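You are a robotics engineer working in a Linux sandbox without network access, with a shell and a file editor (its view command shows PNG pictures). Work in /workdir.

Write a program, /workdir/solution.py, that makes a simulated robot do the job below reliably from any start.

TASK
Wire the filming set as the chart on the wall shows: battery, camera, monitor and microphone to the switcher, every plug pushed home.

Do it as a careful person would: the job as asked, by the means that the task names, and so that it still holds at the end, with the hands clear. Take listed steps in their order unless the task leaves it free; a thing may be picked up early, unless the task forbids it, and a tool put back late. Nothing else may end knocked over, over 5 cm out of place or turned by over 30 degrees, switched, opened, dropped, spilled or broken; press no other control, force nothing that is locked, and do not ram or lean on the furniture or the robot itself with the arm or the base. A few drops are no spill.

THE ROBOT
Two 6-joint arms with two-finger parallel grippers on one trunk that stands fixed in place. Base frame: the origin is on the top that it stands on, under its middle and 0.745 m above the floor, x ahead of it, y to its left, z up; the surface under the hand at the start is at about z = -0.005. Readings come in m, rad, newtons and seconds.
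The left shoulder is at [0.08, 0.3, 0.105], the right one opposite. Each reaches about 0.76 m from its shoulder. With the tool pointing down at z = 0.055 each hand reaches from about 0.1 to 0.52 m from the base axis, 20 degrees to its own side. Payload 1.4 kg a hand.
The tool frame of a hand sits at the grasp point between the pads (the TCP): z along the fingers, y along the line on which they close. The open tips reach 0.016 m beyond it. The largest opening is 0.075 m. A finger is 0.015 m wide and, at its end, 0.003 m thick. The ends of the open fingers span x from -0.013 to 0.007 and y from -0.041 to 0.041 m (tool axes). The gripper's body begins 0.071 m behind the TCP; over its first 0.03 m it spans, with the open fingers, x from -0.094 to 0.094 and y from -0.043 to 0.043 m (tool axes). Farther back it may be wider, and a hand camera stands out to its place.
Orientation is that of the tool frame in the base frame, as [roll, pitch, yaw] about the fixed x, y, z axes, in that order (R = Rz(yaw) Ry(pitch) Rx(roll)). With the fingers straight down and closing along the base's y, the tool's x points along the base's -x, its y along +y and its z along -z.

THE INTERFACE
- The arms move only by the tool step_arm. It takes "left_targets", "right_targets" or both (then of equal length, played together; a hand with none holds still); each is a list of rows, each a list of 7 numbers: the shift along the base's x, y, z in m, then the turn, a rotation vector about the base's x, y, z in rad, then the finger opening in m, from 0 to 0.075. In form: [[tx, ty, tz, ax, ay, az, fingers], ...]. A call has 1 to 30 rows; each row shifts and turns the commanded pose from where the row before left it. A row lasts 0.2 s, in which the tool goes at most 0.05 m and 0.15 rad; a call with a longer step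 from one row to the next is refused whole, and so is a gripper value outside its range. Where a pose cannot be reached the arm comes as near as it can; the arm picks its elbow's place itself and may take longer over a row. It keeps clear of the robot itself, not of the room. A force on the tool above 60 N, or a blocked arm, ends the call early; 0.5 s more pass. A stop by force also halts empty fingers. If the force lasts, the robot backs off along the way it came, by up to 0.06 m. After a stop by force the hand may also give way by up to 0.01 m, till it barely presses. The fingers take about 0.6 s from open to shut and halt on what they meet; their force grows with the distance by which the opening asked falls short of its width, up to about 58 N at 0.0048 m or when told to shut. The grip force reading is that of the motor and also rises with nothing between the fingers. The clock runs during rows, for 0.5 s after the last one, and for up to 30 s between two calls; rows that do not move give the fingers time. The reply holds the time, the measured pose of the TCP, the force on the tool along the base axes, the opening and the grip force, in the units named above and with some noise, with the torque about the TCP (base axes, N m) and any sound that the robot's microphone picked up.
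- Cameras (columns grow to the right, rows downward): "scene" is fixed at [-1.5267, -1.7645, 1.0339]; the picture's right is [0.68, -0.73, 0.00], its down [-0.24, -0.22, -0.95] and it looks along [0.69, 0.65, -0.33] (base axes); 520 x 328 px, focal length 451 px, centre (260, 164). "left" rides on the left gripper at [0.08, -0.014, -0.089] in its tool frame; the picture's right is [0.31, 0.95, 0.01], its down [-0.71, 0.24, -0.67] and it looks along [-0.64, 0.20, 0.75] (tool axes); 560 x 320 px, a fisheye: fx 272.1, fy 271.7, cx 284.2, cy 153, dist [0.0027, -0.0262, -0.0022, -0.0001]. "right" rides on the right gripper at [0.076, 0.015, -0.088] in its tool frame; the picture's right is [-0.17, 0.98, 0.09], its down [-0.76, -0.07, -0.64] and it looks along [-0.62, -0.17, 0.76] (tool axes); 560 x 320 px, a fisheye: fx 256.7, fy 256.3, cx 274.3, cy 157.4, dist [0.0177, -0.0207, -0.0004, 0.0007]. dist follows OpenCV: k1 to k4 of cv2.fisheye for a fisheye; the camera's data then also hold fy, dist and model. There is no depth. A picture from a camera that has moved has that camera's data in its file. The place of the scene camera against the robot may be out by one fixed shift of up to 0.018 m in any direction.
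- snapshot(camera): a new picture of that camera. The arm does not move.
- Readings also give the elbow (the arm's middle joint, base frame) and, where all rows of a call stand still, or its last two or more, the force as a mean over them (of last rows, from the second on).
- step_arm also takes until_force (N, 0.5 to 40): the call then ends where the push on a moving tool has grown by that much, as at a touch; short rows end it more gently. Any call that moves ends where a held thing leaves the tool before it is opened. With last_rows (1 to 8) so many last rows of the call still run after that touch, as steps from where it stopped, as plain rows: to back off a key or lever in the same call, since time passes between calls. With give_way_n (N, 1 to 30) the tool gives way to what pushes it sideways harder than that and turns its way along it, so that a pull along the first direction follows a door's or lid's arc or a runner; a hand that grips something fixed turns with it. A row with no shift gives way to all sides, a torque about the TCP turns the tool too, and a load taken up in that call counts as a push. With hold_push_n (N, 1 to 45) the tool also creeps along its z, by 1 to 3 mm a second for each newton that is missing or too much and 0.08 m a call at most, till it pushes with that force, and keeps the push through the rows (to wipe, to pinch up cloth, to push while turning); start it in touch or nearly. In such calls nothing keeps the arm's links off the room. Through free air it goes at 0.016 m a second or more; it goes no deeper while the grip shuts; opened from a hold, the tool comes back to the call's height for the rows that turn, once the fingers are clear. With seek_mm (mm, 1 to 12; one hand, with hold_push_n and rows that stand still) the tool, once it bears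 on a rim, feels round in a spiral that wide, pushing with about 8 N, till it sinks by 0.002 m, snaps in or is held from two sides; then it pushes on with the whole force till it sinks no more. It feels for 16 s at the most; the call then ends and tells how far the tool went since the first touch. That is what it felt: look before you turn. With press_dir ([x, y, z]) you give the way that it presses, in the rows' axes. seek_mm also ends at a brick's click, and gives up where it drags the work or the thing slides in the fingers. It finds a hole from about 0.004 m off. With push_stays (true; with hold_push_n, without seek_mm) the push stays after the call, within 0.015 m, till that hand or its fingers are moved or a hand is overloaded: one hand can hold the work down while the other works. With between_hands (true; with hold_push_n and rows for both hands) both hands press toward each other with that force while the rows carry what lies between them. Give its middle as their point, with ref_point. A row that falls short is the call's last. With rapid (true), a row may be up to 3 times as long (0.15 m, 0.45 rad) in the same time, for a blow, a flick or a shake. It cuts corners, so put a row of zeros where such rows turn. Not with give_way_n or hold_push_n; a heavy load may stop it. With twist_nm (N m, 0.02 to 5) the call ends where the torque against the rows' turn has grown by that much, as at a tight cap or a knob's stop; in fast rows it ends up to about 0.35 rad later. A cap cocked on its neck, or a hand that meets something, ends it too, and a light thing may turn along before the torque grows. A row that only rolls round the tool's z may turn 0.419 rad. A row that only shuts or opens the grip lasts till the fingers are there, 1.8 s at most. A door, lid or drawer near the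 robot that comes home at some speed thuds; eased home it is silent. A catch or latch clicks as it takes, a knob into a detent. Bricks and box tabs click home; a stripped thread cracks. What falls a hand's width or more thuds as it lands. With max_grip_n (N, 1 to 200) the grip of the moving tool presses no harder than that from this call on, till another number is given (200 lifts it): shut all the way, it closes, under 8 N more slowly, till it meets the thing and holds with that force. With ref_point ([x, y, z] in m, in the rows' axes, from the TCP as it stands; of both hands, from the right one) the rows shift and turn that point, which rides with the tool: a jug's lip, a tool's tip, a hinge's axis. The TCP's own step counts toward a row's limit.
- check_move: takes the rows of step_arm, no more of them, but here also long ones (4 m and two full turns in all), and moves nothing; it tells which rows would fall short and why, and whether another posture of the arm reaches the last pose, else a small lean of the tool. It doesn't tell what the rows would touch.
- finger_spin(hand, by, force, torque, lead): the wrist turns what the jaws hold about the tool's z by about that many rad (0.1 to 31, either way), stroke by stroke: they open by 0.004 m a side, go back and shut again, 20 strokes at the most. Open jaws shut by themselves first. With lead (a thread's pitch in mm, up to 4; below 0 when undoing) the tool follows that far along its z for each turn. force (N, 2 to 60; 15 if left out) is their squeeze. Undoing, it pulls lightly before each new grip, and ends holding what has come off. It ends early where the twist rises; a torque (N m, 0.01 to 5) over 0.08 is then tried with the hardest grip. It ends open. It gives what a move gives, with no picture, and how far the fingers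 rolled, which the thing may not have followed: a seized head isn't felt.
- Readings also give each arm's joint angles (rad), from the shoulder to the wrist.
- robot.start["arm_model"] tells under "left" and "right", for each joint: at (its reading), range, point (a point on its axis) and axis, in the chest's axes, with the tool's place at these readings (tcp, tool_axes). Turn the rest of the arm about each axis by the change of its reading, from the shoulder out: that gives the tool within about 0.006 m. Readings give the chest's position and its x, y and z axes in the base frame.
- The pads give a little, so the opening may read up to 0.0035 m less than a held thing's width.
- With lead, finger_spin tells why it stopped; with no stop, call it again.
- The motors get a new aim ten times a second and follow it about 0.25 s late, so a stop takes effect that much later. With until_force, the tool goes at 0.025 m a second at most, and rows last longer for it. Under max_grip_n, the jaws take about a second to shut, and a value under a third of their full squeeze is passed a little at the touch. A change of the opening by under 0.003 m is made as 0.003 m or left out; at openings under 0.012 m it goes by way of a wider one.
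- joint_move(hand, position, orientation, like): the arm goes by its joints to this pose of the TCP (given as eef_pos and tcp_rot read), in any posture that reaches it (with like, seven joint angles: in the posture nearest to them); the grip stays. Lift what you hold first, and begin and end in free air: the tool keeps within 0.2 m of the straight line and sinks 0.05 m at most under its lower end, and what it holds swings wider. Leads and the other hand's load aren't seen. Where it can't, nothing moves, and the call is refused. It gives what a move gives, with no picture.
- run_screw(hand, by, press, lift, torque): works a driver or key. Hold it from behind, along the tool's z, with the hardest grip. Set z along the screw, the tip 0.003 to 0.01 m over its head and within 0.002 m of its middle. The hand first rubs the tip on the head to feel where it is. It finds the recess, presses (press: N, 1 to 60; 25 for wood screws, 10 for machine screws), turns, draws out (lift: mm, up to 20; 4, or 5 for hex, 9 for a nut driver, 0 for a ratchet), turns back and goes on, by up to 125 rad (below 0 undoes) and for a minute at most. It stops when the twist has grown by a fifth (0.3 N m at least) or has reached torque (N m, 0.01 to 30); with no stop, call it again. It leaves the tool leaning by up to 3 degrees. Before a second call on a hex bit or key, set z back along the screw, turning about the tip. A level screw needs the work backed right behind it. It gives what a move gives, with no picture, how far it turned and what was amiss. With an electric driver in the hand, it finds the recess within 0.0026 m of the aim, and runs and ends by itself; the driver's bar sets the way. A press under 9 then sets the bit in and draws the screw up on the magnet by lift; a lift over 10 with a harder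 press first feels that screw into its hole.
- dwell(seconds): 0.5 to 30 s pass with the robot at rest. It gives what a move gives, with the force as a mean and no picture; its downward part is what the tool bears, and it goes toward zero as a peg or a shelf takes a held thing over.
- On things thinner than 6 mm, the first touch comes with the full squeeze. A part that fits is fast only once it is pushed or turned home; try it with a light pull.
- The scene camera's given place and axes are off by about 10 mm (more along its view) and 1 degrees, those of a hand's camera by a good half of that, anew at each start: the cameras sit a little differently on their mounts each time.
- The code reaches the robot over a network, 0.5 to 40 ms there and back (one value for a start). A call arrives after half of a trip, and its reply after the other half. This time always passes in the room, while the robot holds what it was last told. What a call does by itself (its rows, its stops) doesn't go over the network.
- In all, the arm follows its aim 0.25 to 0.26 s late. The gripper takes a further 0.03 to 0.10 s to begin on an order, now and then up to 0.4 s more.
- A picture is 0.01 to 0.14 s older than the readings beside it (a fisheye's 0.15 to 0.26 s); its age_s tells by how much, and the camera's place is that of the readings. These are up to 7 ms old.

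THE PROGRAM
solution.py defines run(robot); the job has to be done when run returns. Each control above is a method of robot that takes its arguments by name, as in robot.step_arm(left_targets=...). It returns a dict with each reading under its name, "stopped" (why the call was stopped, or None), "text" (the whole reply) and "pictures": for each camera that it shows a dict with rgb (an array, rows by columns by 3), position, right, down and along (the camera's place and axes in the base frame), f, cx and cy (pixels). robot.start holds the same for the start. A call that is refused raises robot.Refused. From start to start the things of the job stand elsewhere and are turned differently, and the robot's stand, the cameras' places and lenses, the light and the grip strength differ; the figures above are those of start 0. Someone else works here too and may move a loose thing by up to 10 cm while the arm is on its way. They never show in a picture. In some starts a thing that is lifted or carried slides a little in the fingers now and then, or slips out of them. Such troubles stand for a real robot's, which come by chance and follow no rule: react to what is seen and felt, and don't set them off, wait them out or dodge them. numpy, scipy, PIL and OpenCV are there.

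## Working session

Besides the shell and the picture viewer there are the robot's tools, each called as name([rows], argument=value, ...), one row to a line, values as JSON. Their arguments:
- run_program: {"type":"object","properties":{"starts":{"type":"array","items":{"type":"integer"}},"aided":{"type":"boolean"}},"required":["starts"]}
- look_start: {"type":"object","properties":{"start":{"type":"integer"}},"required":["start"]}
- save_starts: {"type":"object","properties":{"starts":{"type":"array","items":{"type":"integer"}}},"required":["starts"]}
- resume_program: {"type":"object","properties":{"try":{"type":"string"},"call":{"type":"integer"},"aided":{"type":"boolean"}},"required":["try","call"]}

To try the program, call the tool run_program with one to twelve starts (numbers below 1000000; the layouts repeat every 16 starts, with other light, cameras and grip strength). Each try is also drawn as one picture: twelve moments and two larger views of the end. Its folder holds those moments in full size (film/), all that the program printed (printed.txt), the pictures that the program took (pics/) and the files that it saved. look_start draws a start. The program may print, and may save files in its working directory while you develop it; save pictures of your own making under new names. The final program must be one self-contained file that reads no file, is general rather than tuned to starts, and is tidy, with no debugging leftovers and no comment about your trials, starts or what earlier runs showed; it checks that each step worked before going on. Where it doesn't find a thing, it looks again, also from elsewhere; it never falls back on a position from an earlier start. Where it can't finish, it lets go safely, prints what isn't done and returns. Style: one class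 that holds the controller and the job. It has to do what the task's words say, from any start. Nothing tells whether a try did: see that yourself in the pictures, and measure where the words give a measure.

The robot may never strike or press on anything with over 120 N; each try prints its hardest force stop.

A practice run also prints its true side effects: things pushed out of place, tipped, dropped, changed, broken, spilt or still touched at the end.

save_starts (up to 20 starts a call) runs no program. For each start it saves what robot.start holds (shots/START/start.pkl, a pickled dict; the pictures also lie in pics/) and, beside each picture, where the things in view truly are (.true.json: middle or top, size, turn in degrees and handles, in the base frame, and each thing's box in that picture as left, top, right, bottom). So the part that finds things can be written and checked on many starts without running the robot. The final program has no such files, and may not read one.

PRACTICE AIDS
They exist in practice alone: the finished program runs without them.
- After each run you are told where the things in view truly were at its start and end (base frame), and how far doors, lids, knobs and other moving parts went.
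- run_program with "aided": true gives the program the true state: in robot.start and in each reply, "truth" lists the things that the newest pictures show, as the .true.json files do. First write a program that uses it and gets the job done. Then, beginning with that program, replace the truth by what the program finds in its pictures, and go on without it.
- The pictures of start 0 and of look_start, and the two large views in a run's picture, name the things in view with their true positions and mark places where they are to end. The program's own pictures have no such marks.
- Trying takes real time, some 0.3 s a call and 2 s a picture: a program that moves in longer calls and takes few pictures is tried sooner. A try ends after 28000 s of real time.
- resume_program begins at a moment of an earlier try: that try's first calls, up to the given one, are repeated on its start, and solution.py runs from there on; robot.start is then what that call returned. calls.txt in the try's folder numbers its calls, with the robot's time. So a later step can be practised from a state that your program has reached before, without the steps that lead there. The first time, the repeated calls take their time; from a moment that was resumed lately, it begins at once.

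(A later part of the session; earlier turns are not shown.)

```bash
cd /workdir && cat src/a_head.py src/b_motion.py
```

```text
"""Wire the filming set: battery, camera, monitor and microphone to the switcher."""
from collections import Counter
from functools import partial
from itertools import product
from types import SimpleNamespace as Record

import cv2
import numpy as np
from scipy.spatial.transform import Rotation

UP = np.array([0.0, 0.0, 1.0])
SIDE = {'left': 1, 'right': -1}
OTHER = {'left': 'right', 'right': 'left'}

# The arms. A hand's position is that of its toe: the rear corner of the fingertips.
AXES = np.array([[0, 0, 1], [0, 1, 0], [0, 1, 0], [0, 1, 0], [-1, 0, 0], [0, 0, 1]], float)
TOE = np.array([0.0065, 0.0, 0.014])
LINKS = np.array([[0.02, 0, 0], [0, 0, 0.264], [-0.06, 0, 0.245], [0, 0, 0.0741], [0, 0, 0],
                  TOE + [0.0442, 0, 0.1662]])
LOWEST = np.array([-2.583, -1.536, 0.035, -1.536, -1.536, -2.059])
HIGHEST = np.array([2.583, 2.059, 3.054, 1.536, 1.536, 2.059])
STIFFNESS = np.array([170.0, 260.0, 260.0, 14.0, 14.0, 6.0])
# An arm's errors: six joint zeros, the camera's turn and shift on its mount, three sags, the foot's shift.
NO_ERROR = np.zeros(18)
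USUAL_ERROR = np.r_[np.zeros(12), 0.037, -0.04, 0.14, 0.002, 0, 0.003]
ERROR_SPREAD = np.r_[0.012, 0.012, 0.014, 0.04, 0.03, 0.035, [0.007] * 3, [0.005] * 3, 0.015, 0.04, 0.07, 0.003, 0.003, 0.004]
# The readings are about right in the middle of an arm's reach, so its foot makes up for the joint zeros.
FOOT_PER_ZERO = np.array([[0, -0.015, 0.24, 0.254, 0, 0], [-0.29, 0, 0, 0, -0.18, -0.05], [0, 0.27, 0.21, -0.05, 0, 0]])
WIDE = 0.075
PAD = np.array([-0.009, 0.0, -0.008])  # the middle of the pads, from the toe
# A fingertip's corners, from the toe: the toe, its outside, up the back, the front corner, up the front.
FINGERTIP = np.array([[0, 0, 0], [0, 2, 0], [0, 5.5, -22], [-13, 0, 0], [-22, 0, -12]]) / 1000
# Balls that cover a finger and the rest of the hand: x, y, z in the tool frame, radius (mm).
FINGER_BALLS = np.array([[5, 1.5, 13.5, 2.5], [-5, 1.5, 13.5, 2.5], [3, 3, -2, 4], [-17, 3, -2, 4],
                         [1, 6, -20, 6], [-29, 6, -20, 6], [-41, 8, -34, 8], [-4, 12, -50, 12],
                         [-30, 12, -46, 12], [-53, 11, -48, 11], [-68, 11, -59, 11]]) / 1000
HAND_BALLS = np.array([[-5, 35, -76, 16], [-5, -35, -76, 16], [-66, 35, -76, 16], [-66, -35, -76, 16],
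                       [-36, 35, -76, 16], [-36, -35, -76, 16], [-76, 0, -98, 20], [-44, 0, -110, 34],
                       [25, 0, -105, 16], [55, 0, -102, 16]]) / 1000

# The gear, in mm at nominal size, with the side on which to look for it first.
# Blocks: from and to behind the face, half width, height.
SOCKET_HEIGHT, DEPTH = 0.041, 0.122
GEAR = {
    'switcher': Record(side=0, width=254, name_size=11.7, blocks=[(0, 122, 127, 79)],
                       sockets=[(-103.5, 'power', '12 V', 11.7), (-62.1, 'video', 'IN 1', 11.7),
                                (-20.7, 'video', 'IN 2', 11.7), (20.7, 'video', 'OUT', 11.7),
                                (62.1, 'sound', 'MIC', 11.7), (103.5, 'sound', 'PHONES', 7.9)]),
    'battery': Record(side=1, width=80, name_size=11.7, blocks=[(0, 122, 40, 118), (20, 102, 8, 148)],
                      sockets=[(0, 'power', '12 V', 11.7)]),
    'camera': Record(side=1, width=94, name_size=11.7, blocks=[(0, 122, 47, 68), (0, 20, 20, 129), (20, 110, 42, 146)],
                     sockets=[(0, 'video', 'VIDEO', 10.7)]),
    'monitor': Record(side=-1, width=100, name_size=11.7, blocks=[(0, 122, 50, 68), (35, 95, 78, 194)],
                      sockets=[(0, 'video', 'VIDEO', 10.7)]),
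    'microphone': Record(side=-1, width=80, name_size=9.5, blocks=[(0, 122, 40, 68), (20, 110, 20, 210)],
                         sockets=[(0, 'sound', 'SOUND', 9.1)]),
}
# Where a piece can be lifted, in m: behind the face, height, width; and the hand's possible turns against it.
HANDLES = {'camera': (0.03, 0.118, 0.058, [0, 180]), 'battery': (0.062, 0.136, 0.011, [0, 180]),
           'microphone': (0.052, 0.168, 0.035, range(-90, 91, 15))}
LETTER_WIDTH = dict.fromkeys('ABCDHNRU', 0.722) | dict.fromkeys('EPSVXY', 0.667) | {
    'G': 0.778, 'I': 0.278, 'L': 0.611, 'M': 0.833, 'O': 0.778, 'T': 0.611, 'W': 0.944, '1': 0.556, '2': 0.556, ' ': 0.278}
DOTS = 8  # per mm, in the drawings of the faces

# The chart, in mm to the right of and below its first socket label: its bounds, and its texts with their x, y and size.
CHART = (-304, -96, 88, 192)
CHART_HEADINGS = [('LIVE AT SIX', -192, -73.5, 35.5), ('WIRING', 1, -74, 37), ('SWITCHER', 16.5, -32.5, 21.5)]
CHART_LABELS = [('12 V', 0, 0, 31), ('IN 1', -3, 34.5, 29), ('IN 2', -2, 69, 30), ('OUT', 1.5, 103.5, 30),
                ('MIC', -2, 138, 30), ('PHONES', 23.5, 172.5, 25)]
CHART_NAMES = {'battery': 25, 'camera': 25, 'monitor': 25, 'microphone': 20}
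# The batten that backs the gear: its middle, ahead and to the left of the chart's first label, and half its length.
BATTEN, BATTEN_HALF = np.array([-0.168, 0.068, 0.0]), 0.407

# The leads, in mm at nominal size: half sizes of a plug's body, the opening of fingers that hold it square,
# the length of its metal tip, and the mix of red, green and blue that brings out its colour.
LEADS = {
    'white': Record(kind='power', half=(13.5, 6.65, 6.65), grip=12, tip=8.5, tint=(0.33, 0.33, 0.33)),
    'red': Record(kind='video', half=(13.5, 9.85, 6.2), grip=19.1, tip=9, tint=(1.6, -2.1, 0.5)),
    'blue': Record(kind='video', half=(13.5, 9.85, 6.2), grip=19.1, tip=9, tint=(-0.9, -0.9, 1.8)),
    'yellow': Record(kind='sound', half=(13.5, 6.65, 6.65), grip=12, tip=28.5, tint=(-0.3, 2.0, -1.7)),
}
FLAT_SPREAD = np.array([0.008, 0.008, np.pi, 0, 0, 0])  # x, y, yaw, rise, roll and gap to the table of a loose plug
ASKEW_SPREAD = np.array([0.004, 0.004, 0.8, 0.3, 1.6, 0.025])  # the same where its cord holds it up
GRIP_POINT = np.array([-0.0085, 0.0, -0.005])  # the toe on a held plug, from the middle of its body
TILTS = np.radians([37, 43, 32, 48])
STANDOFF = 0.038  # how far short of home a plug is first brought
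SEAT_SPREAD = np.array([0.003, 0.0005, 0.0015, 0.015, 0.07, 0.01])  # shifts, yaw, rise and roll of a held plug
SLIP_SPREAD = np.array([0.007, 0.0005, 0.005, 0.015, 0.22, 0.01])  # the same after it has slipped
DEEP_SEAT = np.array([-0.014, 0, 0.008, 0, 0, 0])  # where a plug sits that was gripped while its cord held it up
CORD_REACH = 0.375
LANE = 0.23  # how far ahead the leads lie best: clear of both the robot and the gear
STEADY_PUSH = 20  # N; the arm bears more than this only briefly
PUSHES = (40, 48)  # N, at the most, in one try after another
WIGGLE = 0.035 * np.array([[0, 0, 0], [0, 1, 0], [0, -1, 0], [0, 0, 1], [0, 0, -1], [0, 0, 0], [0, 0, 0]])
PROBES = [(0, 0), (0, 1.5), (0, -1.5), (1.5, 0), (-1.5, 0)]  # mm to the left and up

# Poses of the left hand for looking: x, y, z, yaw, tilt. The right hand takes their mirror images.
SURVEY = [(0.2, 0.3, 0.17, 5, 38), (0.19, 0.26, 0.16, -15, 8), (0.2, 0.1, 0.17, -35, 12),
          (0.22, 0.12, 0.13, 15, 38), (0.23, 0.03, 0.13, -30, 40)]
LOOKOUTS = [(0.22, 0.1, 0.12, -15, 0), (0.22, 0.16, 0.12, -60, 0), (0.22, 0.2, 0.12, 20, -5),
            (0.22, 0.34, 0.12, -60, 8), (0.24, 0.34, 0.12, 65, 0)]
# Looks at the ends of the row, from before the switcher's face: how far to the hand's side, and yaw.
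SIDE_LOOKS = [(0.27, 55), (0.42, -20), (0.52, -45), (0.15, 60), (0.36, 25), (0.2, 0), (0.05, -20)]
CHART_LOOKS = [(0.3, 0.2, 0.2, 0, 55), (0.3, 0.1, 0.22, -20, 65), (0.32, 0.0, 0.2, 10, 55)]
PARKED = (0.16, 0.38, 0.22, 35, 35)
# Close views for the calibration: which piece, counted from the hand's side; yaw, tilt, roll, height.
CLOSE_UPS = [(2, 0, 35, 25, 0.05), (2, 40, 25, -10, 0.06), (2, -50, 45, -20, 0.03), (1, 0, 30, -25, 0.05),
             (1, 30, 45, 10, 0.04), (0, 0, 35, 0, 0.05), (0, -30, 25, 20, 0.05)]


def turn(vector):
    """The rotation matrices of rotation vectors."""
    return Rotation.from_rotvec(np.reshape(vector, (-1, 3))).as_matrix().reshape(np.shape(vector) + (3,))


def turn_between(first, second):
    """The rotation vectors, in the base frame, that take one orientation to another."""
    return Rotation.from_matrix(second @ np.swapaxes(first, -1, -2)).as_rotvec()


def ahead(yaw):
    return np.stack([np.cos(yaw), np.sin(yaw), 0.0 * yaw], -1)


def bearing(vectors):
    return np.arctan2(vectors[..., 1], vectors[..., 0])


def nearest(angle, other):
    """An angle, with so many full turns that it comes nearest to another."""
    return other + (angle - other + np.pi) % (2 * np.pi) - np.pi


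def heading(yaw, rise=0.0, roll=0.0):
    """Axes (ahead, left, up) that head along yaw, rolled about that way and then raised."""
    return turn(np.multiply.outer(yaw, UP)) @ turn(np.multiply.outer(roll, [1, 0, 0])) @ turn(np.multiply.outer(rise, [0, -1, 0]))


def attitude(yaw, tilt, roll=0.0):
    """The orientation of a hand that heads along yaw with its fingers leaning forward by tilt."""
    return heading(yaw, tilt, roll) @ np.diag([-1.0, 1.0, -1.0])


def length(vectors):
    return np.linalg.norm(vectors, axis=-1)


def circle(count):
    angles = np.arange(count) * 2 * np.pi / count
    return np.stack([np.cos(angles), np.sin(angles)], -1)


def grid(*values):
    """All combinations of these values, one to a row."""
    return np.stack(np.meshgrid(*values, indexing='ij'), -1).reshape(-1, len(values))


def climb(score, start, spread, rounds=7, count=300):
    """Random search for the best score, narrowing round the best trials. Returns the score and its place."""
    random = np.random.default_rng(0)
    trials = start + spread * random.uniform(-1, 1, (3 * count, len(spread)))
    for _ in range(rounds):
        scores = score(trials)
        best = trials[np.argsort(-scores)[:20]]
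        steps = best[random.integers(20, size=count)] - best[random.integers(20, size=count)]
        trials = np.vstack([best, best[random.integers(8, size=count)] + steps * random.random((count, 1))])
    return scores.max(), best[0]


def fit(misses, start, prior, spread, tolerances):
    """Gauss-Newton fit near a prior. In each round, misses beyond that round's tolerance count less."""
    x = np.array(start, float)
    for tolerance in tolerances:
        miss = misses(x)
        slopes = np.array([misses(x + step) - miss for step in np.diag(spread) * 1e-3]) * 1e3
        weighted = slopes / (1 + (miss / tolerance) ** 2)
        x -= spread * np.linalg.solve(weighted @ slopes.T + np.eye(len(x)), weighted @ miss + (x - prior) / spread)
    return x


class Wirer:
    """Finds the gear and the leads with the hand cameras and plugs the leads in, one end at a time."""

    def __init__(self, robot):
        self.robot = robot
        self.reading = robot.start
        self.snaps = self.pops = 0
        self.error = {hand: NO_ERROR for hand in SIDE}
        self.grip = {hand: min(0.075, robot.start[hand + '_opening']) for hand in SIDE}
        self.aim = {hand: self.motors(hand) for hand in SIDE}
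        self.table, self.scale = -0.005, 1.0
        self.gear = {}
        self.batten = None
        self.seated = {}
        self.stuck = set()
        self.astray = set()
        self.held = None
        self.roll = 1.1
        self.toes = []
        self.mounts = {hand: self.mount(hand) for hand in SIDE}
        self.drawings = {name: self.draw_face(name) for name in GEAR}

    # ---------------------------------------------------------------- kinematics

    def foot(self, hand, error):
        error = self.error[hand] if error is None else error
        return [0.06, 0.3 * SIDE[hand], 0.105] + FOOT_PER_ZERO @ error[:6] + error[15:]

    def chain(self, hand, joints, error=None):
        """Toe position, tool orientation, and the joints' points and axes, for one posture or many."""
        point = self.foot(hand, error) + np.zeros(joints.shape[:-1] + (1,))
        frame, points, axes = np.eye(3), [], []
        for i in range(6):
            frame = frame @ turn(joints[..., i, None] * AXES[i])
            points.append(point)
            axes.append(frame @ AXES[i])
            point = point + frame @ LINKS[i]
        return point, frame, np.stack(points, -2), np.stack(axes, -2)

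    def posture(self, hand, toe, frame, error=None):
        """The joint angles for one pose or many; NaN where a pose is too far away."""
        wrist = toe - frame @ LINKS[5] - self.foot(hand, error)
        q1 = bearing(wrist)
        local = turn(-q1[..., None] * UP) @ frame
        pitch = np.arctan2(local[..., 0, 2], local[..., 2, 2]) % (2 * np.pi)
        out = length(wrist[..., :2]) - LINKS[0, 0] - LINKS[3, 2] * np.sin(pitch)
        high = wrist[..., 2] - LINKS[3, 2] * np.cos(pitch)
        upper, fore = length(LINKS[1]), length(LINKS[2])
        cosine = (out ** 2 + high ** 2 - upper ** 2 - fore ** 2) / (2 * upper * fore)
        bend = np.arccos(np.where(np.abs(cosine) <= 1, cosine, np.nan))
        q2 = np.arctan2(out, high) - np.arctan2(fore * np.sin(bend), upper + fore * np.cos(bend))
        q3 = bend - np.arctan2(LINKS[2, 0], LINKS[2, 2])
        return np.stack([q1, q2, q3, pitch - q2 - q3, np.arcsin(np.clip(local[..., 1, 2], -1, 1)),
                         np.arctan2(local[..., 1, 0], local[..., 1, 1])], -1)

    def offsets(self, hand, joints, error=None):
        """By how much the joints truly differ from the motors' readings: zero errors and sag."""
        error = self.error[hand] if error is None else error
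        _, frame, points, axes = self.chain(hand, joints)
        weight = points[..., 5:, :] + 0.05 * frame[..., None, :, 2]
        lever = np.sum(np.cross(weight - points, -UP) * axes, -1)
        return error[:6] + lever * np.r_[0, error[12], error[12], error[13], error[14], 0]

    def motors(self, hand):
        frame = Rotation.from_euler('xyz', self.reading[hand + '_tcp_rot']).as_matrix()
        return self.posture(hand, self.reading[hand + '_eef_pos'] + frame @ TOE, frame, NO_ERROR)

    def joints(self, hand):
        motors = self.motors(hand)
        return motors + self.offsets(hand, motors)

    def pose(self, hand):
        return self.chain(hand, self.joints(hand))[:2]

    def leeway(self, hand, joints):
        """How far (rad) postures stay from the joints' ends and from a stretched elbow."""
        motors = joints - self.error[hand][:6]
        room = np.minimum(np.minimum(motors - LOWEST, HIGHEST - motors).min(-1), motors[..., 2] - 0.45)
        return np.nan_to_num(room, nan=-1.0)

    # ---------------------------------------------------------------- keeping clear

    def balls(self, hand, joints, opening):
        """Centres and radii of balls that cover the hand and the forearm."""
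        toe, frame, points, axes = self.chain(hand, joints)
        finger = FINGER_BALLS + [0, opening / 2, 0, 0]
        own = np.vstack([finger, finger * [1, -1, 1, 1], HAND_BALLS, [0.088, -0.017 * SIDE[hand], -0.099, 0.016]])
        elbow, wrist, knuckle = points[..., 2, :], points[..., 3, :], points[..., 4, :]
        arm = [knuckle, knuckle + 0.05 * axes[..., 4, :]] + [wrist + t * (elbow - wrist) for t in np.linspace(0, 1, 5)]
        centres = toe[..., None, :] + (own[:, :3] - TOE) @ np.swapaxes(frame, -1, -2)
        return np.concatenate([centres, np.stack(arm, -2)], -2), np.r_[own[:, 3], [0.04] * 2, [0.05] * 5]

    def blocks(self, names):
        """Upright boxes round pieces of gear: middle, half sizes and yaw."""
        boxes = []
        for name in names:
            place = self.gear[name]
            for front, back, half, top in np.array(GEAR[name].blocks) * self.scale / 1000:
                middle = np.r_[place[:2], self.table + top / 2] + ahead(place[3]) * (front + back) / 2
                boxes.append([*middle, (back - front) / 2, half, top / 2, place[3]])
        return boxes

    def obstacles(self, but=None):
        boxes = [[0, 0, 0.04, 0.045, 0.045, 0.06, 0], [-0.01, 0, 0.3, 0.025, 0.025, 0.3, 0]]
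        for side in SIDE.values():
            boxes += [[0.06, 0.3 * side, 0, 0.038, 0.1, 0.02, 0], [0.068, 0.3 * side, 0.07, 0.044, 0.042, 0.08, 0]]
        for name, label in self.seated:
            yaw = self.gear[name][3]
            boxes.append([*(self.socket(name, label) - 0.02 * ahead(yaw)), 0.02, 0.01, 0.007, yaw])
        return np.array(boxes + self.blocks(name for name in self.gear if name != but))

    @staticmethod
    def distances(points, boxes):
        """The distances from points to boxes; the last axis runs over the boxes."""
        d = points[..., None, :] - boxes[:, :3]
        cos, sin = np.cos(boxes[:, 6]), np.sin(boxes[:, 6])
        out = np.abs(np.stack([d[..., 0] * cos + d[..., 1] * sin, d[..., 1] * cos - d[..., 0] * sin, d[..., 2]], -1))
        out -= boxes[:, 3:6]
        return length(np.maximum(out, 0)) + np.minimum(out.max(-1), 0)

    def clearance(self, hand, joints, opening, but=None, other_arm=True):
        """The gap between the arm in these postures and the gear, the seated plugs and the robot."""
        centres, radii = self.balls(hand, joints, opening)
        gap = (self.distances(centres, self.obstacles(but)).min(-1) - radii).min(-1)
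        if other_arm:
            others, sizes = self.balls(OTHER[hand], self.joints(OTHER[hand]), self.grip[OTHER[hand]])
            gap = np.minimum(gap, (length(centres[..., None, :] - others) - sizes - radii[:, None]).min((-1, -2)) - 0.02)
        return gap

    # ---------------------------------------------------------------- moving

    def drive(self, hand, path, still=0, **options):
        """Send the motors through these angles, from where they were last told to be."""
        toes, frames, _, _ = self.chain(hand, np.vstack([self.aim[hand], *path]))
        tcps, steps = toes - frames @ TOE, []
        for i in range(len(path)):
            step = np.r_[tcps[i + 1] - tcps[i], turn_between(frames[i], frames[i + 1])]
            parts = int(max(length(step[:3]) / 0.049, length(step[3:]) / 0.148)) + 1
            steps += [step / parts] * parts
        rows = [[*map(float, step), float(self.grip[hand])] for step in steps + [[0] * 6] * still]
        for first in range(0, len(rows), 30):
            self.reading = self.robot.step_arm(**{hand + '_targets': rows[first:first + 30]}, **options)
            self.listen(self.reading)
            if self.reading['stopped']:
                self.aim[hand] = self.motors(hand)
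                return False
        if len(path):
            self.aim[hand] = path[-1]
        return True

    def listen(self, reply):
        """Count the sounds of plugs that snap home and that pop out."""
        self.snaps += str(reply.get('heard')).count('snap')
        self.pops += str(reply.get('heard')).count('pop')
        return reply

    def follow(self, hand, path, still=0, **options):
        """Move through free air along true joint angles."""
        self.aim[hand] = self.motors(hand)
        motors = path - self.offsets(hand, path - self.error[hand][:6])
        return self.drive(hand, np.clip(motors, LOWEST + 0.01, HIGHEST - 0.01), still, **options)

    def straight(self, hand, start, goal, step):
        """The postures on the toe's straight line between two postures, without the first."""
        (toe, end), (frame, last), _, _ = self.chain(hand, np.array([start, goal]))
        spin = turn_between(frame, last)
        count = int(max(length(end - toe) / step, length(spin) / 0.12)) + 1
        share = np.arange(1, count + 1)[:, None] / count
        return self.posture(hand, toe + share * (end - toe), turn(share * spin) @ frame)

    def swing(self, hand, start, goal, step):
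        """The postures between two postures as the joints turn evenly, without the first."""
        toes, frames, _, _ = self.chain(hand, np.linspace(start, goal, 11))
        count = int(10 * max(length(np.diff(toes, axis=0)).max() / step,
                             length(turn_between(frames[:-1], frames[1:])).max() / 0.12)) + 1
        return np.linspace(start, goal, count + 1)[1:]

    def route(self, hand, goal, step, tether=None):
        """A clear path to a posture, high above the leads. A tether (point, radius) keeps it within a cord's reach."""
        start, opening = self.joints(hand), max(self.grip[hand], self.reading[hand + '_opening'])
        ends = np.array([start, goal])
        toes, frames, _, _ = self.chain(hand, ends)
        stake, reach = tether or (toes[0], np.inf)
        reach = max(reach, length(toes - stake).max())
        end_gaps = self.clearance(hand, ends, opening)
        end_room = min(0.03, self.leeway(hand, ends).min() - 0.005)
        if end_gaps[1] < -0.002 and self.clearance(hand, goal, self.grip[hand]) < -0.002:
            return None

        def clear(path):
            if self.leeway(hand, path).min() < end_room or np.abs(np.diff(path, axis=0)).max(initial=0) > 0.5:
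                return False
            way = self.chain(hand, path)[0]
            if length(way - stake).max() > reach + 0.005:
                return False
            spans = length((way[:, None] - toes)[..., :2])
            centres, radii = self.balls(hand, path, opening)
            floor = np.minimum(self.table + 0.06, (toes[:, 2] - 0.02 + 0.3 * np.maximum(spans - 0.04, 0)).min(1))
            wanted = np.minimum(0.02, (end_gaps - 0.003 + 0.1 * spans).min(1))
            return np.all((centres[..., 2] - radii).min(1) > floor) and np.all(self.clearance(hand, path, opening) > wanted)

        lift = np.clip(self.table + 0.1 - toes[:, 2:], 0, 0.5 * length(toes[1, :2] - toes[0, :2]))
        tops = toes + lift * (0.5 * UP - 0.6 * frames[..., 2]) - stake
        raised = self.posture(hand, stake + tops * np.minimum(1, reach / length(tops))[:, None], frames)
        raised = np.where(self.leeway(hand, raised)[:, None] > end_room, raised, ends)
        random = np.random.default_rng(0)
        for attempt in range(400):
            spread, leg = 0.1 + attempt / 600, self.swing if attempt else self.straight
            stops = [start, raised[0], raised[1], goal]
            if attempt > 1:
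                stops[1:3] = [start + (goal - start) * share + random.normal([0, -spread, 0, 0, 0, 0], spread)
                              for share in ([0.5], [0.1, 0.9])[attempt % 2]]
            if clear(path := np.vstack([leg(hand, a, b, step) for a, b in zip(stops, stops[1:])])):
                return path
        return None

    def travel(self, hand, toe, frame, step=0.04, tether=None, still=1):
        """Go to a pose round whatever is in the way. Tells whether the hand got there."""
        goal = self.posture(hand, np.asarray(toe, float), frame)
        path = self.route(hand, goal, step, tether) if self.leeway(hand, goal) > 0 else None
        return path is not None and self.follow(hand, path, still) and length(self.pose(hand)[0] - toe) < 0.025

    def shift(self, hand, toe, frame, step=0.02, still=0, **options):
        """Go straight to a pose nearby, as far as the arm reaches. Tells whether the hand got there."""
        goal = self.posture(hand, np.asarray(toe, float), frame)
        if np.isnan(goal).any():
            return False
        path = self.straight(hand, self.joints(hand), goal, step)
        return not np.isnan(path).any() and self.follow(hand, path, still, **options)

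    def settle(self, hand, toe, frame, tolerance=0.0005, tries=5):
        """Correct the hand's pose until the soft joints have truly brought it there."""
        for _ in range(tries):
            if length(self.pose(hand)[0] - toe) < tolerance:
                break
            if not self.shift(hand, toe, frame, still=1):
                return False
        return True

    def room(self, hand, toes, frames, opening, but=None):
        """The gap that the arm has round it in these poses; below zero where it can't take them."""
        joints = self.posture(hand, toes, frames)
        leeway = self.leeway(hand, joints)
        gap = self.clearance(hand, np.nan_to_num(joints), opening, but, other_arm=False)
        return np.minimum(gap, (leeway - 0.01) * 0.2)

    def fingers(self, hand, opening):
        self.grip[hand] = opening
        self.drive(hand, [], still=2)
        return self.reading[hand + '_opening']

    def socket(self, name, label):
        place = self.gear[name]
        across = next(socket[0] for socket in GEAR[name].sockets if socket[2] == label)
        return place[:3] + ahead(place[3] - np.pi / 2) * across * self.scale / 1000
```

```bash
cd /workdir && ls keep/src030 && cat src/e_pick.py src/f_insert.py
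```

```text
a_head.py
b_motion.py
c_faces.py
d_leads.py
d_wall.py
e_pick.py
f_insert.py
g_gear.py
h_job.py
z_main.py
    # ---------------------------------------------------------------- picking plugs up

    @staticmethod
    def mirrored(hand, x, y, z, yaw, tilt):
        return np.array([x, y * SIDE[hand], z]), attitude(np.radians(yaw * SIDE[hand]), np.radians(tilt))

    def parked(self, hand):
        return length(self.pose(hand)[0] - self.mirrored(hand, *PARKED)[0]) < 0.03

    def park(self, hand):
        if not self.parked(hand):
            self.travel(hand, *self.mirrored(hand, *PARKED))

    def look_at(self, hand, toe, frame):
        """The view from a pose, or None where the hand doesn't get there."""
        self.park(OTHER[hand])
        self.grip[hand] = WIDE
        return self.look(hand) if self.travel(hand, toe, frame, still=2) else None

    def look_from(self, hand, pose):
        return self.look_at(hand, *self.mirrored(hand, *pose)) or self.look(hand)

    def search(self, colours, thorough):
        """Look over the table, from more and more places, for the loose plugs of these colours. Also returns the views."""
        found, plugs, views = {colour: [] for colour in colours}, {}, []
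        wanted = {colour: 2 - list(self.seated.values()).count(colour) for colour in colours}
        first, second = sorted(SIDE, key=self.parked)
        for hand, pose in (*product([first], LOOKOUTS[:3]), *product([second], LOOKOUTS), *product([first], LOOKOUTS[3:])):
            views.append(self.look_from(hand, pose))
            self.watch(views[-1])
            for colour in colours:
                found[colour] = self.distinct(found[colour] + self.find_plugs(views[-1], colour))
                for plug in found[colour]:
                    plug.cord = self.trace(views, colour, plug.place)
                # Glints on other things pass for white plugs, but have no cord.
                plugs[colour] = [plug for plug in found[colour]
                                 if plug.score > 0.65 and (colour != 'white' or len(plug.cord) > 7)][:wanted[colour]]
            if not thorough and all(sum(plug.score > 0.85 for plug in plugs[colour]) == wanted[colour] for colour in colours):
                break
        return {colour: plugs[colour] or self.find_end(views, colour) for colour in colours}, views

    def clutter(self, views, colour, spots, opening):
        """How much of other leads lies where the fingers would close at these spots (x, y, yaw), from 0 to 1."""
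        sweep = grid(np.linspace(-0.009, 0.012, 7), np.linspace(-1, 1, 17) * (opening / 2 + 0.004), [0.003, 0.008])
        points = np.c_[spots[:, :2], np.full(len(spots), self.table)][:, None] + sweep @ turn(-spots[:, 2:] * UP)
        covered, seen = 0, 1.0
        for view in views:
            others = cv2.blur(sum(self.paint(view).values()) - view.paints[colour], (3, 3))
            pixels, weights = self.project(view, self.eye(view), points), length(points - self.eye(view)[0]) ** -3
            covered, seen = covered + weights * self.sample(others, pixels), seen + weights * self.sample(view.bare, pixels).clip(0)
        return np.sort(covered / seen)[:, -8:].mean(1).clip(0, 1)

    def width(self, colour):
        return 2 * LEADS[colour].half[1] * self.scale / 1000

    def grasps(self, views, plug, hand, ways, spots, margin=0.005):
        """The grasps that a hand can make in these ways (turn, tilt) at these spots on a plug or its cord; the best first."""
        found = []
        for spot in spots:
            yaws, tilts, on_cord = spot[2] + ways[:, 0], ways[:, 1], bool(spot[3])
            toes = np.r_[spot[:2], self.table] - 0.003 * ahead(spot[2]) + (GRIP_POINT[0] + 0.003) * ahead(yaws)
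            frames, width = attitude(yaws, tilts), 0.005 if on_cord else self.width(plug.colour)
            hovers = toes + 0.055 * UP - 0.03 * tilts[:, None] * ahead(yaws), attitude(yaws, 0.6 * tilts)
            for slack in (0.018, 0.009):
                opening = width + slack
                room = np.minimum(self.room(hand, toes, frames, opening), self.room(hand, *hovers, opening))
                if room.max() > margin:
                    clutter = self.clutter(views, plug.colour, np.c_[toes[:, :2], yaws], opening)
                    costs = (20 * np.maximum(clutter - 0.25, 0) + 0.004 / np.maximum(room, 1e-4) + 0.004 / slack
                             + 0.05 * np.abs(np.sin(ways[:, 0])) / slack + on_cord + 10 * spot[3])
                    found += [Record(plug=plug, hand=hand, way=ways[i], toe=toes[i], frame=frames[i], opening=opening, width=width,
                                     hover=(hovers[0][i], hovers[1][i]), on_cord=on_cord, spot=spot, clutter=clutter[i], cost=costs[i])
                              for i in np.flatnonzero(room > margin)]
        return sorted(found, key=lambda grasp: grasp.cost)

    def hover(self, grasp):
        """Look at a planned grasp from close by, and follow the lead if it has moved. Returns the grasp to make, or None."""
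        hand, plug, ways = grasp.hand, grasp.plug, grasp.way + grid([0, -0.15, 0.15, -0.3, 0.3], [0])
        for _ in range(3):
            self.grip[hand] = grasp.opening
            if not self.travel(hand, *grasp.hover, still=2):
                return None
            view = self.look(hand)
            if grasp.on_cord:
                spots = self.find_spots(view, plug.colour, grasp.spot)
            else:
                plug = min(self.find_plugs(view, plug.colour), key=lambda other: length((other.place - grasp.spot)[:2]), default=None)
                spots = [plug.place] if plug and length((plug.place - grasp.spot)[:2]) < 0.12 else []
            options = [option for option in self.grasps([view], plug, hand, ways, spots, 0.001)
                       if option.clutter < max(0.5, 1.5 * grasp.clutter)]
            if not options:
                return None
            planned, grasp = grasp, min(options, key=lambda option: option.cost + 20 * length(option.toe - grasp.toe))
            if length(grasp.toe - planned.toe) < 0.015 and length(turn_between(grasp.frame, planned.frame)) < 0.3:
                break
        return grasp

    def touch_down(self, hand, toe, frame):
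        """Lower the fingers on to the table, and tell whether they got that far."""
        for force in (4, 7):
            if self.pose(hand)[0][2] > toe[2] + 0.004:
                self.shift(hand, toe - 0.012 * UP, frame, step=0.003, until_force=force)
        return self.pose(hand)[0][2] < toe[2] + 0.009

    def take(self, grasp):
        """Grip a plug or its cord and lift it. Returns the grasp that was made, or None."""
        hand, colour = grasp.hand, grasp.plug.colour
        self.park(OTHER[hand])
        if not (grasp := self.hover(grasp)):
            return None
        toe, frame = self.pose(hand)
        sight, self.grip[hand] = grasp.toe - toe - frame @ self.eye_on_hand(hand)[0], grasp.opening
        if not (self.settle(hand, grasp.toe + 0.018 * UP, grasp.frame, 0.001, 3) and self.touch_down(hand, grasp.toe, grasp.frame)):
            return self.let_go(hand)
        higher = min(self.pose(hand)[0][2] - self.table, 0.005)  # then the plug lies nearer along the line of sight
        self.shift(hand, grasp.toe + sight * higher / sight[2] + 0.0015 * UP, grasp.frame, still=1)
        least, most = (0.001, 0.016) if grasp.on_cord else (0.009, grasp.width + 0.0015 + 0.003 * grasp.plug.rolled)
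        if not least < self.fingers(hand, 0) < most:
            return self.let_go(hand)
        toe, frame = self.pose(hand)
        self.held = Record(colour=colour, width=grasp.width, tilt=grasp.way[1], seat=np.zeros(6),
                           tether=self.tether(colour, grasp.spot[3]))
        self.shift(hand, toe + 0.06 * UP, frame)
        return grasp if self.holds(hand) else self.let_go(hand)

    def holds(self, hand):
        return self.grip[hand] == 0 and self.reading[hand + '_opening'] > 0.001

    def holds_square(self, hand, tolerance=0.0013):
        grip = LEADS[self.held.colour].grip * self.scale / 1000
        return self.holds(hand) and abs(self.reading[hand + '_opening'] - grip - 0.0003) < tolerance

    def let_go(self, hand):
        """Open the fingers a little and lift them off what they held."""
        self.fingers(hand, min(WIDE, max(self.grip[hand], self.reading[hand + '_opening'] + 0.012)))
        toe, frame = self.pose(hand)
        self.shift(hand, toe + 0.03 * UP - 0.02 * frame[:, 2], frame, step=0.012)

    def anchor(self, colour):
        """Where a lead is plugged in already: the socket and the yaw of its plug; or None."""
        return next(((self.socket(*socket), self.gear[socket[0]][3])
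                     for socket, seated in self.seated.items() if seated == colour), None)

    def tether(self, colour, behind=0.0):
        """The ball within which a lead that is held so far behind its plug doesn't pull at its other end."""
        anchor = self.anchor(colour)
        return anchor and (anchor[0] - 0.06 * ahead(anchor[1]), CORD_REACH - behind)

    def lay_down(self, hand, goals):
        """Take what the hand holds to the first of these goals that it can reach, so that its cord trails, and let it go."""
        for toe, frame, way in 2 * goals:
            starts = toe + 0.03 * UP - np.outer([np.clip((toe - self.pose(hand)[0]) @ way, 0, 0.06), 0], way)
            start = starts[int(self.room(hand, starts[0], frame, self.held.width) < 0.005)]
            if not self.holds(hand) or self.travel(hand, start, frame, 0.03, self.held.tether):
                break
        else:
            toe, frame = self.pose(hand)
            toes = np.r_[toe[:2], self.table] - np.outer([0, 0.03, 0.06], ahead(self.batten[3]))
            toe = toes[np.argmax(np.minimum(self.room(hand, toes, frame, 0.04), 0.02))]
        if self.holds(hand):
            self.shift(hand, toe + 0.012 * UP, frame)
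            self.shift(hand, toe + 0.003 * UP, frame)
        self.let_go(hand)

    def resting_places(self, views, plug, socket, taut):
        """Where a plug could lie (x, y, yaw) to be picked up for a socket, and what each costs."""
        x, y, twist = grid(np.arange(0.17, 0.43, 0.03), np.arange(-0.46, 0.461, 0.02), [-0.5, 0, 0.5]).T
        points, anchor = np.c_[x, y, np.full(len(x), self.table)], self.anchor(plug.colour)
        # A cord that is pushed together keeps its kinks, so every place leaves it as far drawn out.
        if anchor:
            pull = points - anchor[0] + 0.12 * ahead(anchor[1])
            stake = self.tether(plug.colour)[0][:2]
            spans, now = length(points[:, :2] - stake), min(length(plug.place[:2] - stake) + taut, CORD_REACH + 0.015 * taut)
            costs = np.where(spans < CORD_REACH, np.maximum(40 * (now - 0.025 - spans), 10 * (spans - now)).clip(0), np.inf)
        else:
            tail = plug.cord[:15][-1, :2] if len(plug.cord) else plug.place[:2]
            pull = points - np.r_[tail, self.table]
            costs = 15 * np.maximum(0.2 - length(pull), 0) + 2 * length(points[:, :2] - plug.place[:2])
        places = np.c_[x, y, bearing(pull) + twist]
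        good = ((costs < 5) & (plug.side * np.sin(places[:, 2] - twist) > 0.25)
                & (np.abs((points - self.batten[:3]) @ ahead(self.batten[3] + np.pi / 2)) < BATTEN_HALF - 0.02))
        places, points, twist, costs, room = places[good], points[good], twist[good], costs[good], np.zeros(good.sum())
        if not good.any():
            return places, costs
        for hand in SIDE:
            for tilt in self.tilts(hand, socket, plug.colour)[:1]:
                room = np.maximum(room, np.min([self.room(hand, points, attitude(places[:, 2] + stray, tilt), 0.04)
                                                for stray in (-0.35, 0.35, -twist)], 0))
        costs += np.where(room > 0.01, 0.03 / np.maximum(room, 0.01), np.inf) + np.abs(twist) + 1
        costs += 4 * self.clutter(views, plug.colour, places, 0.06)
        costs -= np.max([self.sample(view.bare, self.project(view, self.eye(view), points)) for view in views], 0)
        return places[np.isfinite(costs)], costs[np.isfinite(costs)]

    def coils(self, grasp, toes, yaws):
        """Whether the wrist would wind a loop into the cord by taking a grasp to these places and yaws of the plug."""
        bearings = [bearing(toe - self.foot(grasp.hand, None)) - grasp.way[0] for toe in (grasp.toe, toes)]
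        turned = nearest(yaws, bearings[1]) - nearest(grasp.spot[2], bearings[0])
        lie = grasp.plug.side * np.pi / 2
        return np.abs(nearest(grasp.spot[2], lie) + turned - lie) > np.pi

    def destination(self, grasp, places, costs, roll=0.0):
        """The best of these resting places for a grasp: its cost, and a list of no or one goal for the hand."""
        if len(places) and grasp.plug.seen and grasp.spot[3] < 0.105:
            ways = ahead(places[:, 2])
            toes = np.c_[places[:, :2], np.full(len(places), self.table + 0.012 * abs(roll))] - grasp.spot[3] * ways
            frames = turn(roll * ways) @ attitude(places[:, 2] + grasp.way[0], grasp.way[1])
            good = (self.room(grasp.hand, toes, frames, 0.04) > 0.01) & ~self.coils(grasp, toes, places[:, 2])
            best = np.argmin(np.where(good, costs, np.inf))
            if good[best]:
                return costs[best], [(toes[best], frames[best], ways[best])]
        return np.inf, []

    def haul(self, grasp):
        """A goal for a grasp that draws its plug towards the open lane or out from under other cords; as for destination."""
        off, count = LANE - grasp.plug.place[0], 48
        steps = np.c_[np.multiply.outer([0.06, 0.1, 0.15], circle(count // 3)).reshape(-1, 2), np.zeros(count)]
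        toes, wanted = grasp.toe + steps, max(off, 0.1) if off > 0.03 else min(off, -0.09)
        good = self.room(grasp.hand, toes, grasp.frame, 0.04) > 0.012
        if tether := self.tether(grasp.plug.colour, grasp.spot[3]):
            good &= length(toes - tether[0]) < max(tether[1] * grasp.plug.seen, length(grasp.toe - tether[0]))
        costs = np.where(good, np.abs(steps - [wanted, 0, 0]) @ [20, 5, 0], np.inf) + max(0, 4 - 40 * abs(off)) - 5 * grasp.spot[3]
        best = np.argmin(costs)
        return costs[best], [(toes[best], grasp.frame, steps[best] / length(steps[best]))] * int(good[best])
    # ---------------------------------------------------------------- plugging in

    def in_hand(self, seat):
        """The middle and the axes, in the tool frame, of a held plug that sits so far off its usual seat."""
        level = attitude(0.0, self.held.tilt).T
        return (seat[..., :3] - GRIP_POINT) @ level.T, level @ heading(seat[..., 3], seat[..., 4], seat[..., 5])

    def gauge(self, views):
        """Fit the held plug's seat in the fingers to its outline and the rim of its rear end."""
        colour, eye = self.held.colour, self.eye_on_hand(views[0].hand)
        shape, clear = self.plug_shape(colour), 1 - np.float32(self.finger_cover(views[0], [np.sign(eye[0][1])], -0.0003))
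        tones = np.dstack([view.grey if colour == 'white' else view.rgb @ np.float32(LEADS[colour].tint) for view in views])
        lights = np.dstack([view.rgb.max(2) for view in views])

        def score(seats):
            middles, axes = self.in_hand(seats)
            total = -0.004 * np.minimum(length(seats / SEAT_SPREAD) ** 2, 8 + length(seats / SLIP_SPREAD) ** 2)
            for points, image, weight in ((shape, tones, 0.75), (shape[shape[:, 0] < 0], lights, 0.25)):
                pixels, normals, spans = self.outline(views[0], eye, middles[:, None] + points @ np.swapaxes(axes, 1, 2), 5)
                step = self.sample(image, pixels - normals) - self.sample(image, pixels + normals)
                edge = np.mean(step / np.hypot(step, 50) if image is tones else np.abs(step) / np.hypot(step, 8), -1)
                seen = self.sample(clear, pixels - 1.5 * normals)
                total += weight * np.average(np.mean(edge * seen + 0.6 * (1 - seen), 2), 1, spans[..., 0])
            return total

        searches = (self.held.seat, 2 * SEAT_SPREAD), (self.held.seat, 2 * SLIP_SPREAD), (DEEP_SEAT, SLIP_SPREAD)
        quality, self.held.seat = max((climb(score, *search, rounds=16) for search in searches), key=lambda found: found[0])
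        return quality

    def pin(self):
        """The length of the held plug's metal tip."""
        return LEADS[self.held.colour].tip * self.scale / 1000

    def plug_pose(self, socket, offset):
        """The hand's pose that lines the held plug up with a socket, its tip so far in, to the left and up."""
        (middle, axes), way = self.in_hand(self.held.seat), heading(self.gear[socket[0]][3])
        nose = LEADS[self.held.colour].half[0] * self.scale / 1000 + self.pin()
        return self.socket(*socket) + way @ (np.subtract(offset, [nose, 0, 0]) - middle @ axes), way @ axes.T

    def tilts(self, hand, socket, colour):
        """The tilts at which a hand can push a plug home in this socket, the best first."""
        place = self.gear[socket[0]]
        home = self.socket(*socket) + heading(place[3]) @ (GRIP_POINT - [0.0135, 0, 0])
        frames, opening, way = attitude(place[3], TILTS), self.width(colour) + 0.01, ahead(place[3])
        room = np.minimum(self.room(hand, home, frames, opening), self.room(hand, home + 0.04 * UP - STANDOFF * way, frames, opening) + 0.002)
        reach = self.leeway(hand, self.posture(hand, home + min(0.08, self.run_out(place) + 0.025) * way, frames))
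        return [TILTS[i] for i in np.argsort(-np.minimum(room, 0.007), kind='stable') if room[i] > 0.002 and reach[i] > 0.05]

    def press(self, hand, toes, frames, forces):
        """Go through one pose or several while pushing with these forces, by aiming the soft joints beyond them."""
        toes, forces, _ = np.broadcast_arrays(np.atleast_2d(toes), forces, frames[..., 0])
        joints = self.posture(hand, toes, frames)
        if self.leeway(hand, joints).min() < -0.02:
            return False
        _, _, points, axes = self.chain(hand, joints)
        torques = np.sum(np.cross((toes + frames @ [-0.007, 0, -0.003])[:, None] - points, forces[:, None]) * axes, -1)
        goals = np.vstack([self.aim[hand], joints - self.offsets(hand, joints - self.error[hand][:6]) + torques / STIFFNESS])
        return self.drive(hand, np.vstack([np.linspace(a, b, 3 + int(np.abs(b - a).max() / 0.06))[1:]
                                           for a, b in zip(goals, goals[1:])]), still=2)

    def push(self, hand, socket, toe, frame, most):
        """Push the held plug in, ever harder while nothing yields, up to a force. Tells whether it snapped home."""
        place, snaps, force = self.gear[socket[0]], self.snaps, 2
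        yaw, left = place[3], min(0.1, self.run_out(place)) + self.pin() + 0.03
        self.aim[hand] = self.motors(hand)
        while force <= most and left > 0 and self.holds_square(hand, 0.004) and self.snaps == snaps:
            frames, forces = frame, [force]
            if force > STEADY_PUSH:
                frames, forces = turn(WIGGLE @ heading(-yaw)) @ frame, [force] * (len(WIGGLE) - 1) + [STEADY_PUSH]
            if not self.press(hand, toe + 0.0005 * ahead(yaw), frames, np.outer(forces, ahead(yaw) - 0.12 * UP)):
                break
            gone, aside, _ = (self.pose(hand)[0] - toe) @ heading(yaw)
            aside -= np.clip(aside, -0.003, 0.003)
            swivel = -aside / (DEPTH + 0.02)  # gear that squares itself on the batten turns about its rear
            toe, frame, yaw = toe + heading(yaw) @ [gone, aside, 0], turn(swivel * UP) @ frame, yaw + swivel
            force += (gone < 0.002) * (2 if force < STEADY_PUSH else 4)
            left -= gone
        self.press(hand, *self.pose(hand), 0 * UP)
        self.gear[socket[0]] = np.r_[place[:3], yaw]
        self.gear[socket[0]][:2] += (self.tip(hand) - (self.snaps > snaps) * self.pin() * ahead(yaw) - self.socket(*socket))[:2]
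        return self.snaps > snaps

    def sight(self, view, socket, depth):
        """Correct a face's place, by up to depth along its way, by the print that the fingers leave free, if it shows."""
        name, eye = socket[0], self.eye(view)
        place, drawing, half = self.gear[name], self.drawings[name], GEAR[name].width / 2 - 3
        middle, axes = self.in_hand(self.held.seat)
        plug = middle + (self.plug_shape(self.held.colour) * [2, 1.3, 1.4] - [0.01, 0, 0]) @ axes.T
        free = np.float32(~self.finger_cover(view) & ~self.cover(view, self.eye_on_hand(view.hand), [plug]))
        image = view.grey - cv2.GaussianBlur(view.grey * free, (0, 0), 8) / (cv2.GaussianBlur(free, (0, 0), 8) + 1e-6)
        image *= free / np.sqrt(cv2.GaussianBlur(free * image ** 2, (0, 0), 12) + 25)
        spots = grid(np.arange(-half, half, 1.2), np.arange(-24, 32, 1.2))
        spots = spots[length(self.on_face(place, *spots.T) - self.socket(*socket)) < 0.1]
        sheet = cv2.GaussianBlur(drawing.sheet, (0, 0), 1.3) - cv2.GaussianBlur(drawing.sheet, (0, 0), 8)
        points, ink = self.on_face(place, *spots.T), self.sample(sheet, 2 * (spots + [drawing.middle, 50]) - 0.5)
        pixels, ways = self.project(view, eye, points), heading(place[3]).T
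        slopes = np.float32(self.project(view, eye, points + 0.001 * ways[:, None]) - pixels) / 0.001

        def score(shifts):
            seen = self.sample(image, np.float32(pixels) + np.tensordot(np.float32(shifts), slopes, 1))
            return seen @ ink / (length(seen) * length(ink) + 1e-9) - 0.02 * np.sum((shifts / spread) ** 2, 1)

        spread = np.array([depth, 0.003 + depth / 2, 0.003])
        quality, shift = climb(score, np.zeros(3), spread, rounds=9)
        if quality > 0.2:
            self.gear[name] = place + np.r_[shift @ ways, 0]
        return quality > 0.2

    def locate(self, view, socket):
        """Correct a socket's place by a close view. Tells whether it showed; if not, its gear has to be looked for."""
        name = socket[0]
        if reading := self.track(view, name, self.gear[name]):
            self.gear[name] = reading[1]
        elif not self.sight(view, socket, 0.006):
            self.astray.add(name)
            return False
        return True

    def tip(self, hand):
        """Where the held plug's tip is."""
        (toe, frame), (middle, axes) = self.pose(hand), self.in_hand(self.held.seat)
        return toe + frame @ (middle + axes[:, 0] * (LEADS[self.held.colour].half[0] * self.scale / 1000 + self.pin()))

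    def line_up(self, hand, socket, offset):
        """Bring the held plug's tip before a socket, this far off its middle. Tells whether both could be seen."""
        over = self.plug_pose(socket, [self.pin() - STANDOFF, 0, 0.04])
        if not (self.holds_square(hand) and self.travel(hand, *over, 0.03, self.held.tether, still=2) and self.holds_square(hand)):
            return False
        above = self.look(hand)
        if (self.gauge([above]) < 0.33 or not self.locate(above, socket)
                or self.room(hand, *self.plug_pose(socket, [self.pin(), 0, 0]), self.held.width) < -0.003):
            return False
        self.settle(hand, *self.plug_pose(socket, offset + [-0.01, 0, 0.003]), 0.001, 2)
        before = self.look(hand)
        self.sight(before, socket, 0.002)
        self.gauge([above, before])
        return (self.settle(hand, *self.plug_pose(socket, offset + [-0.007, 0, 0]), 0.0004, 2)
                and self.settle(hand, *self.plug_pose(socket, offset + [-0.004, 0, 0]), 0.0004, 5))

    def draw_back(self, hand, socket):
        """Draw the held plug back from a socket. Tells whether it came free, leaving the gear behind."""
        (toe, frame), way, back, gaps = self.pose(hand), ahead(self.gear[socket[0]][3]), self.pin() + 0.012, []
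        for stroke in (back, back + 0.016):
            self.shift(hand, toe - stroke * way, frame, 0.008, still=2)
            self.gear[socket[0]][:2] += (self.tip(hand) + (sum(gaps) + 0.007) * way - self.socket(*socket))[:2]
            self.sight(self.look(hand), socket, back - 0.004)
            gaps.append((self.socket(*socket) - self.tip(hand)) @ way)
            if gaps[-1] > min(0.005, gaps[0] + 0.007) or not self.holds_square(hand, 0.004):
                return True
        return False

    def plug_in(self, hand, socket):
        """Push the held plug into a socket, trying round the spot where the socket shows. Tells whether it is in."""
        for aside, up in PROBES:
            offset = np.array([0, aside, up]) / 1000
            if not self.line_up(hand, socket, offset):
                break
            if not self.push(hand, socket, *self.plug_pose(socket, offset), PUSHES[0]):
                if self.draw_back(hand, socket):
                    continue
                if not self.push(hand, socket, *self.pose(hand), PUSHES[1]):
                    self.stuck.add(socket)
            self.seated[socket] = self.held.colour
            self.let_go(hand)
            return True
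        return False

    def press_home(self, socket):
        """Grip a plug in its socket and push it, or find it gone. Tells whether it had been short of home."""
        colour = self.seated.pop(socket)
        for hand in sorted(SIDE, key=lambda hand: -SIDE[hand] * self.socket(*socket)[1]):
            for tilt in self.tilts(hand, socket, colour):
                self.look_for(self.astray)
                self.park(OTHER[hand])
                self.held = Record(colour=colour, width=self.width(colour), tilt=tilt, seat=np.zeros(6))
                self.grip[hand] = self.held.width + 0.014
                if (self.travel(hand, *self.plug_pose(socket, [self.pin() - STANDOFF, 0, 0.04]), still=2)
                        and self.locate(self.look(hand), socket)):
                    self.settle(hand, *self.plug_pose(socket, [self.pin() - 0.005, 0, 0.018]), 0.001, 3)
                    self.settle(hand, *self.plug_pose(socket, [self.pin() - 0.005, 0, 0]), 0.001, 3)
                    self.fingers(hand, 0)
                    gone = not self.holds_square(hand, 0.004)
                    amiss = gone or self.push(hand, socket, *self.pose(hand), PUSHES[socket in self.stuck])
                    self.let_go(hand)
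                    self.watch(self.look(hand))
                    self.seated |= {} if gone else {socket: colour}
                    self.stuck -= {socket} if amiss else set()
                    return amiss
        self.seated[socket] = colour
        return False
```

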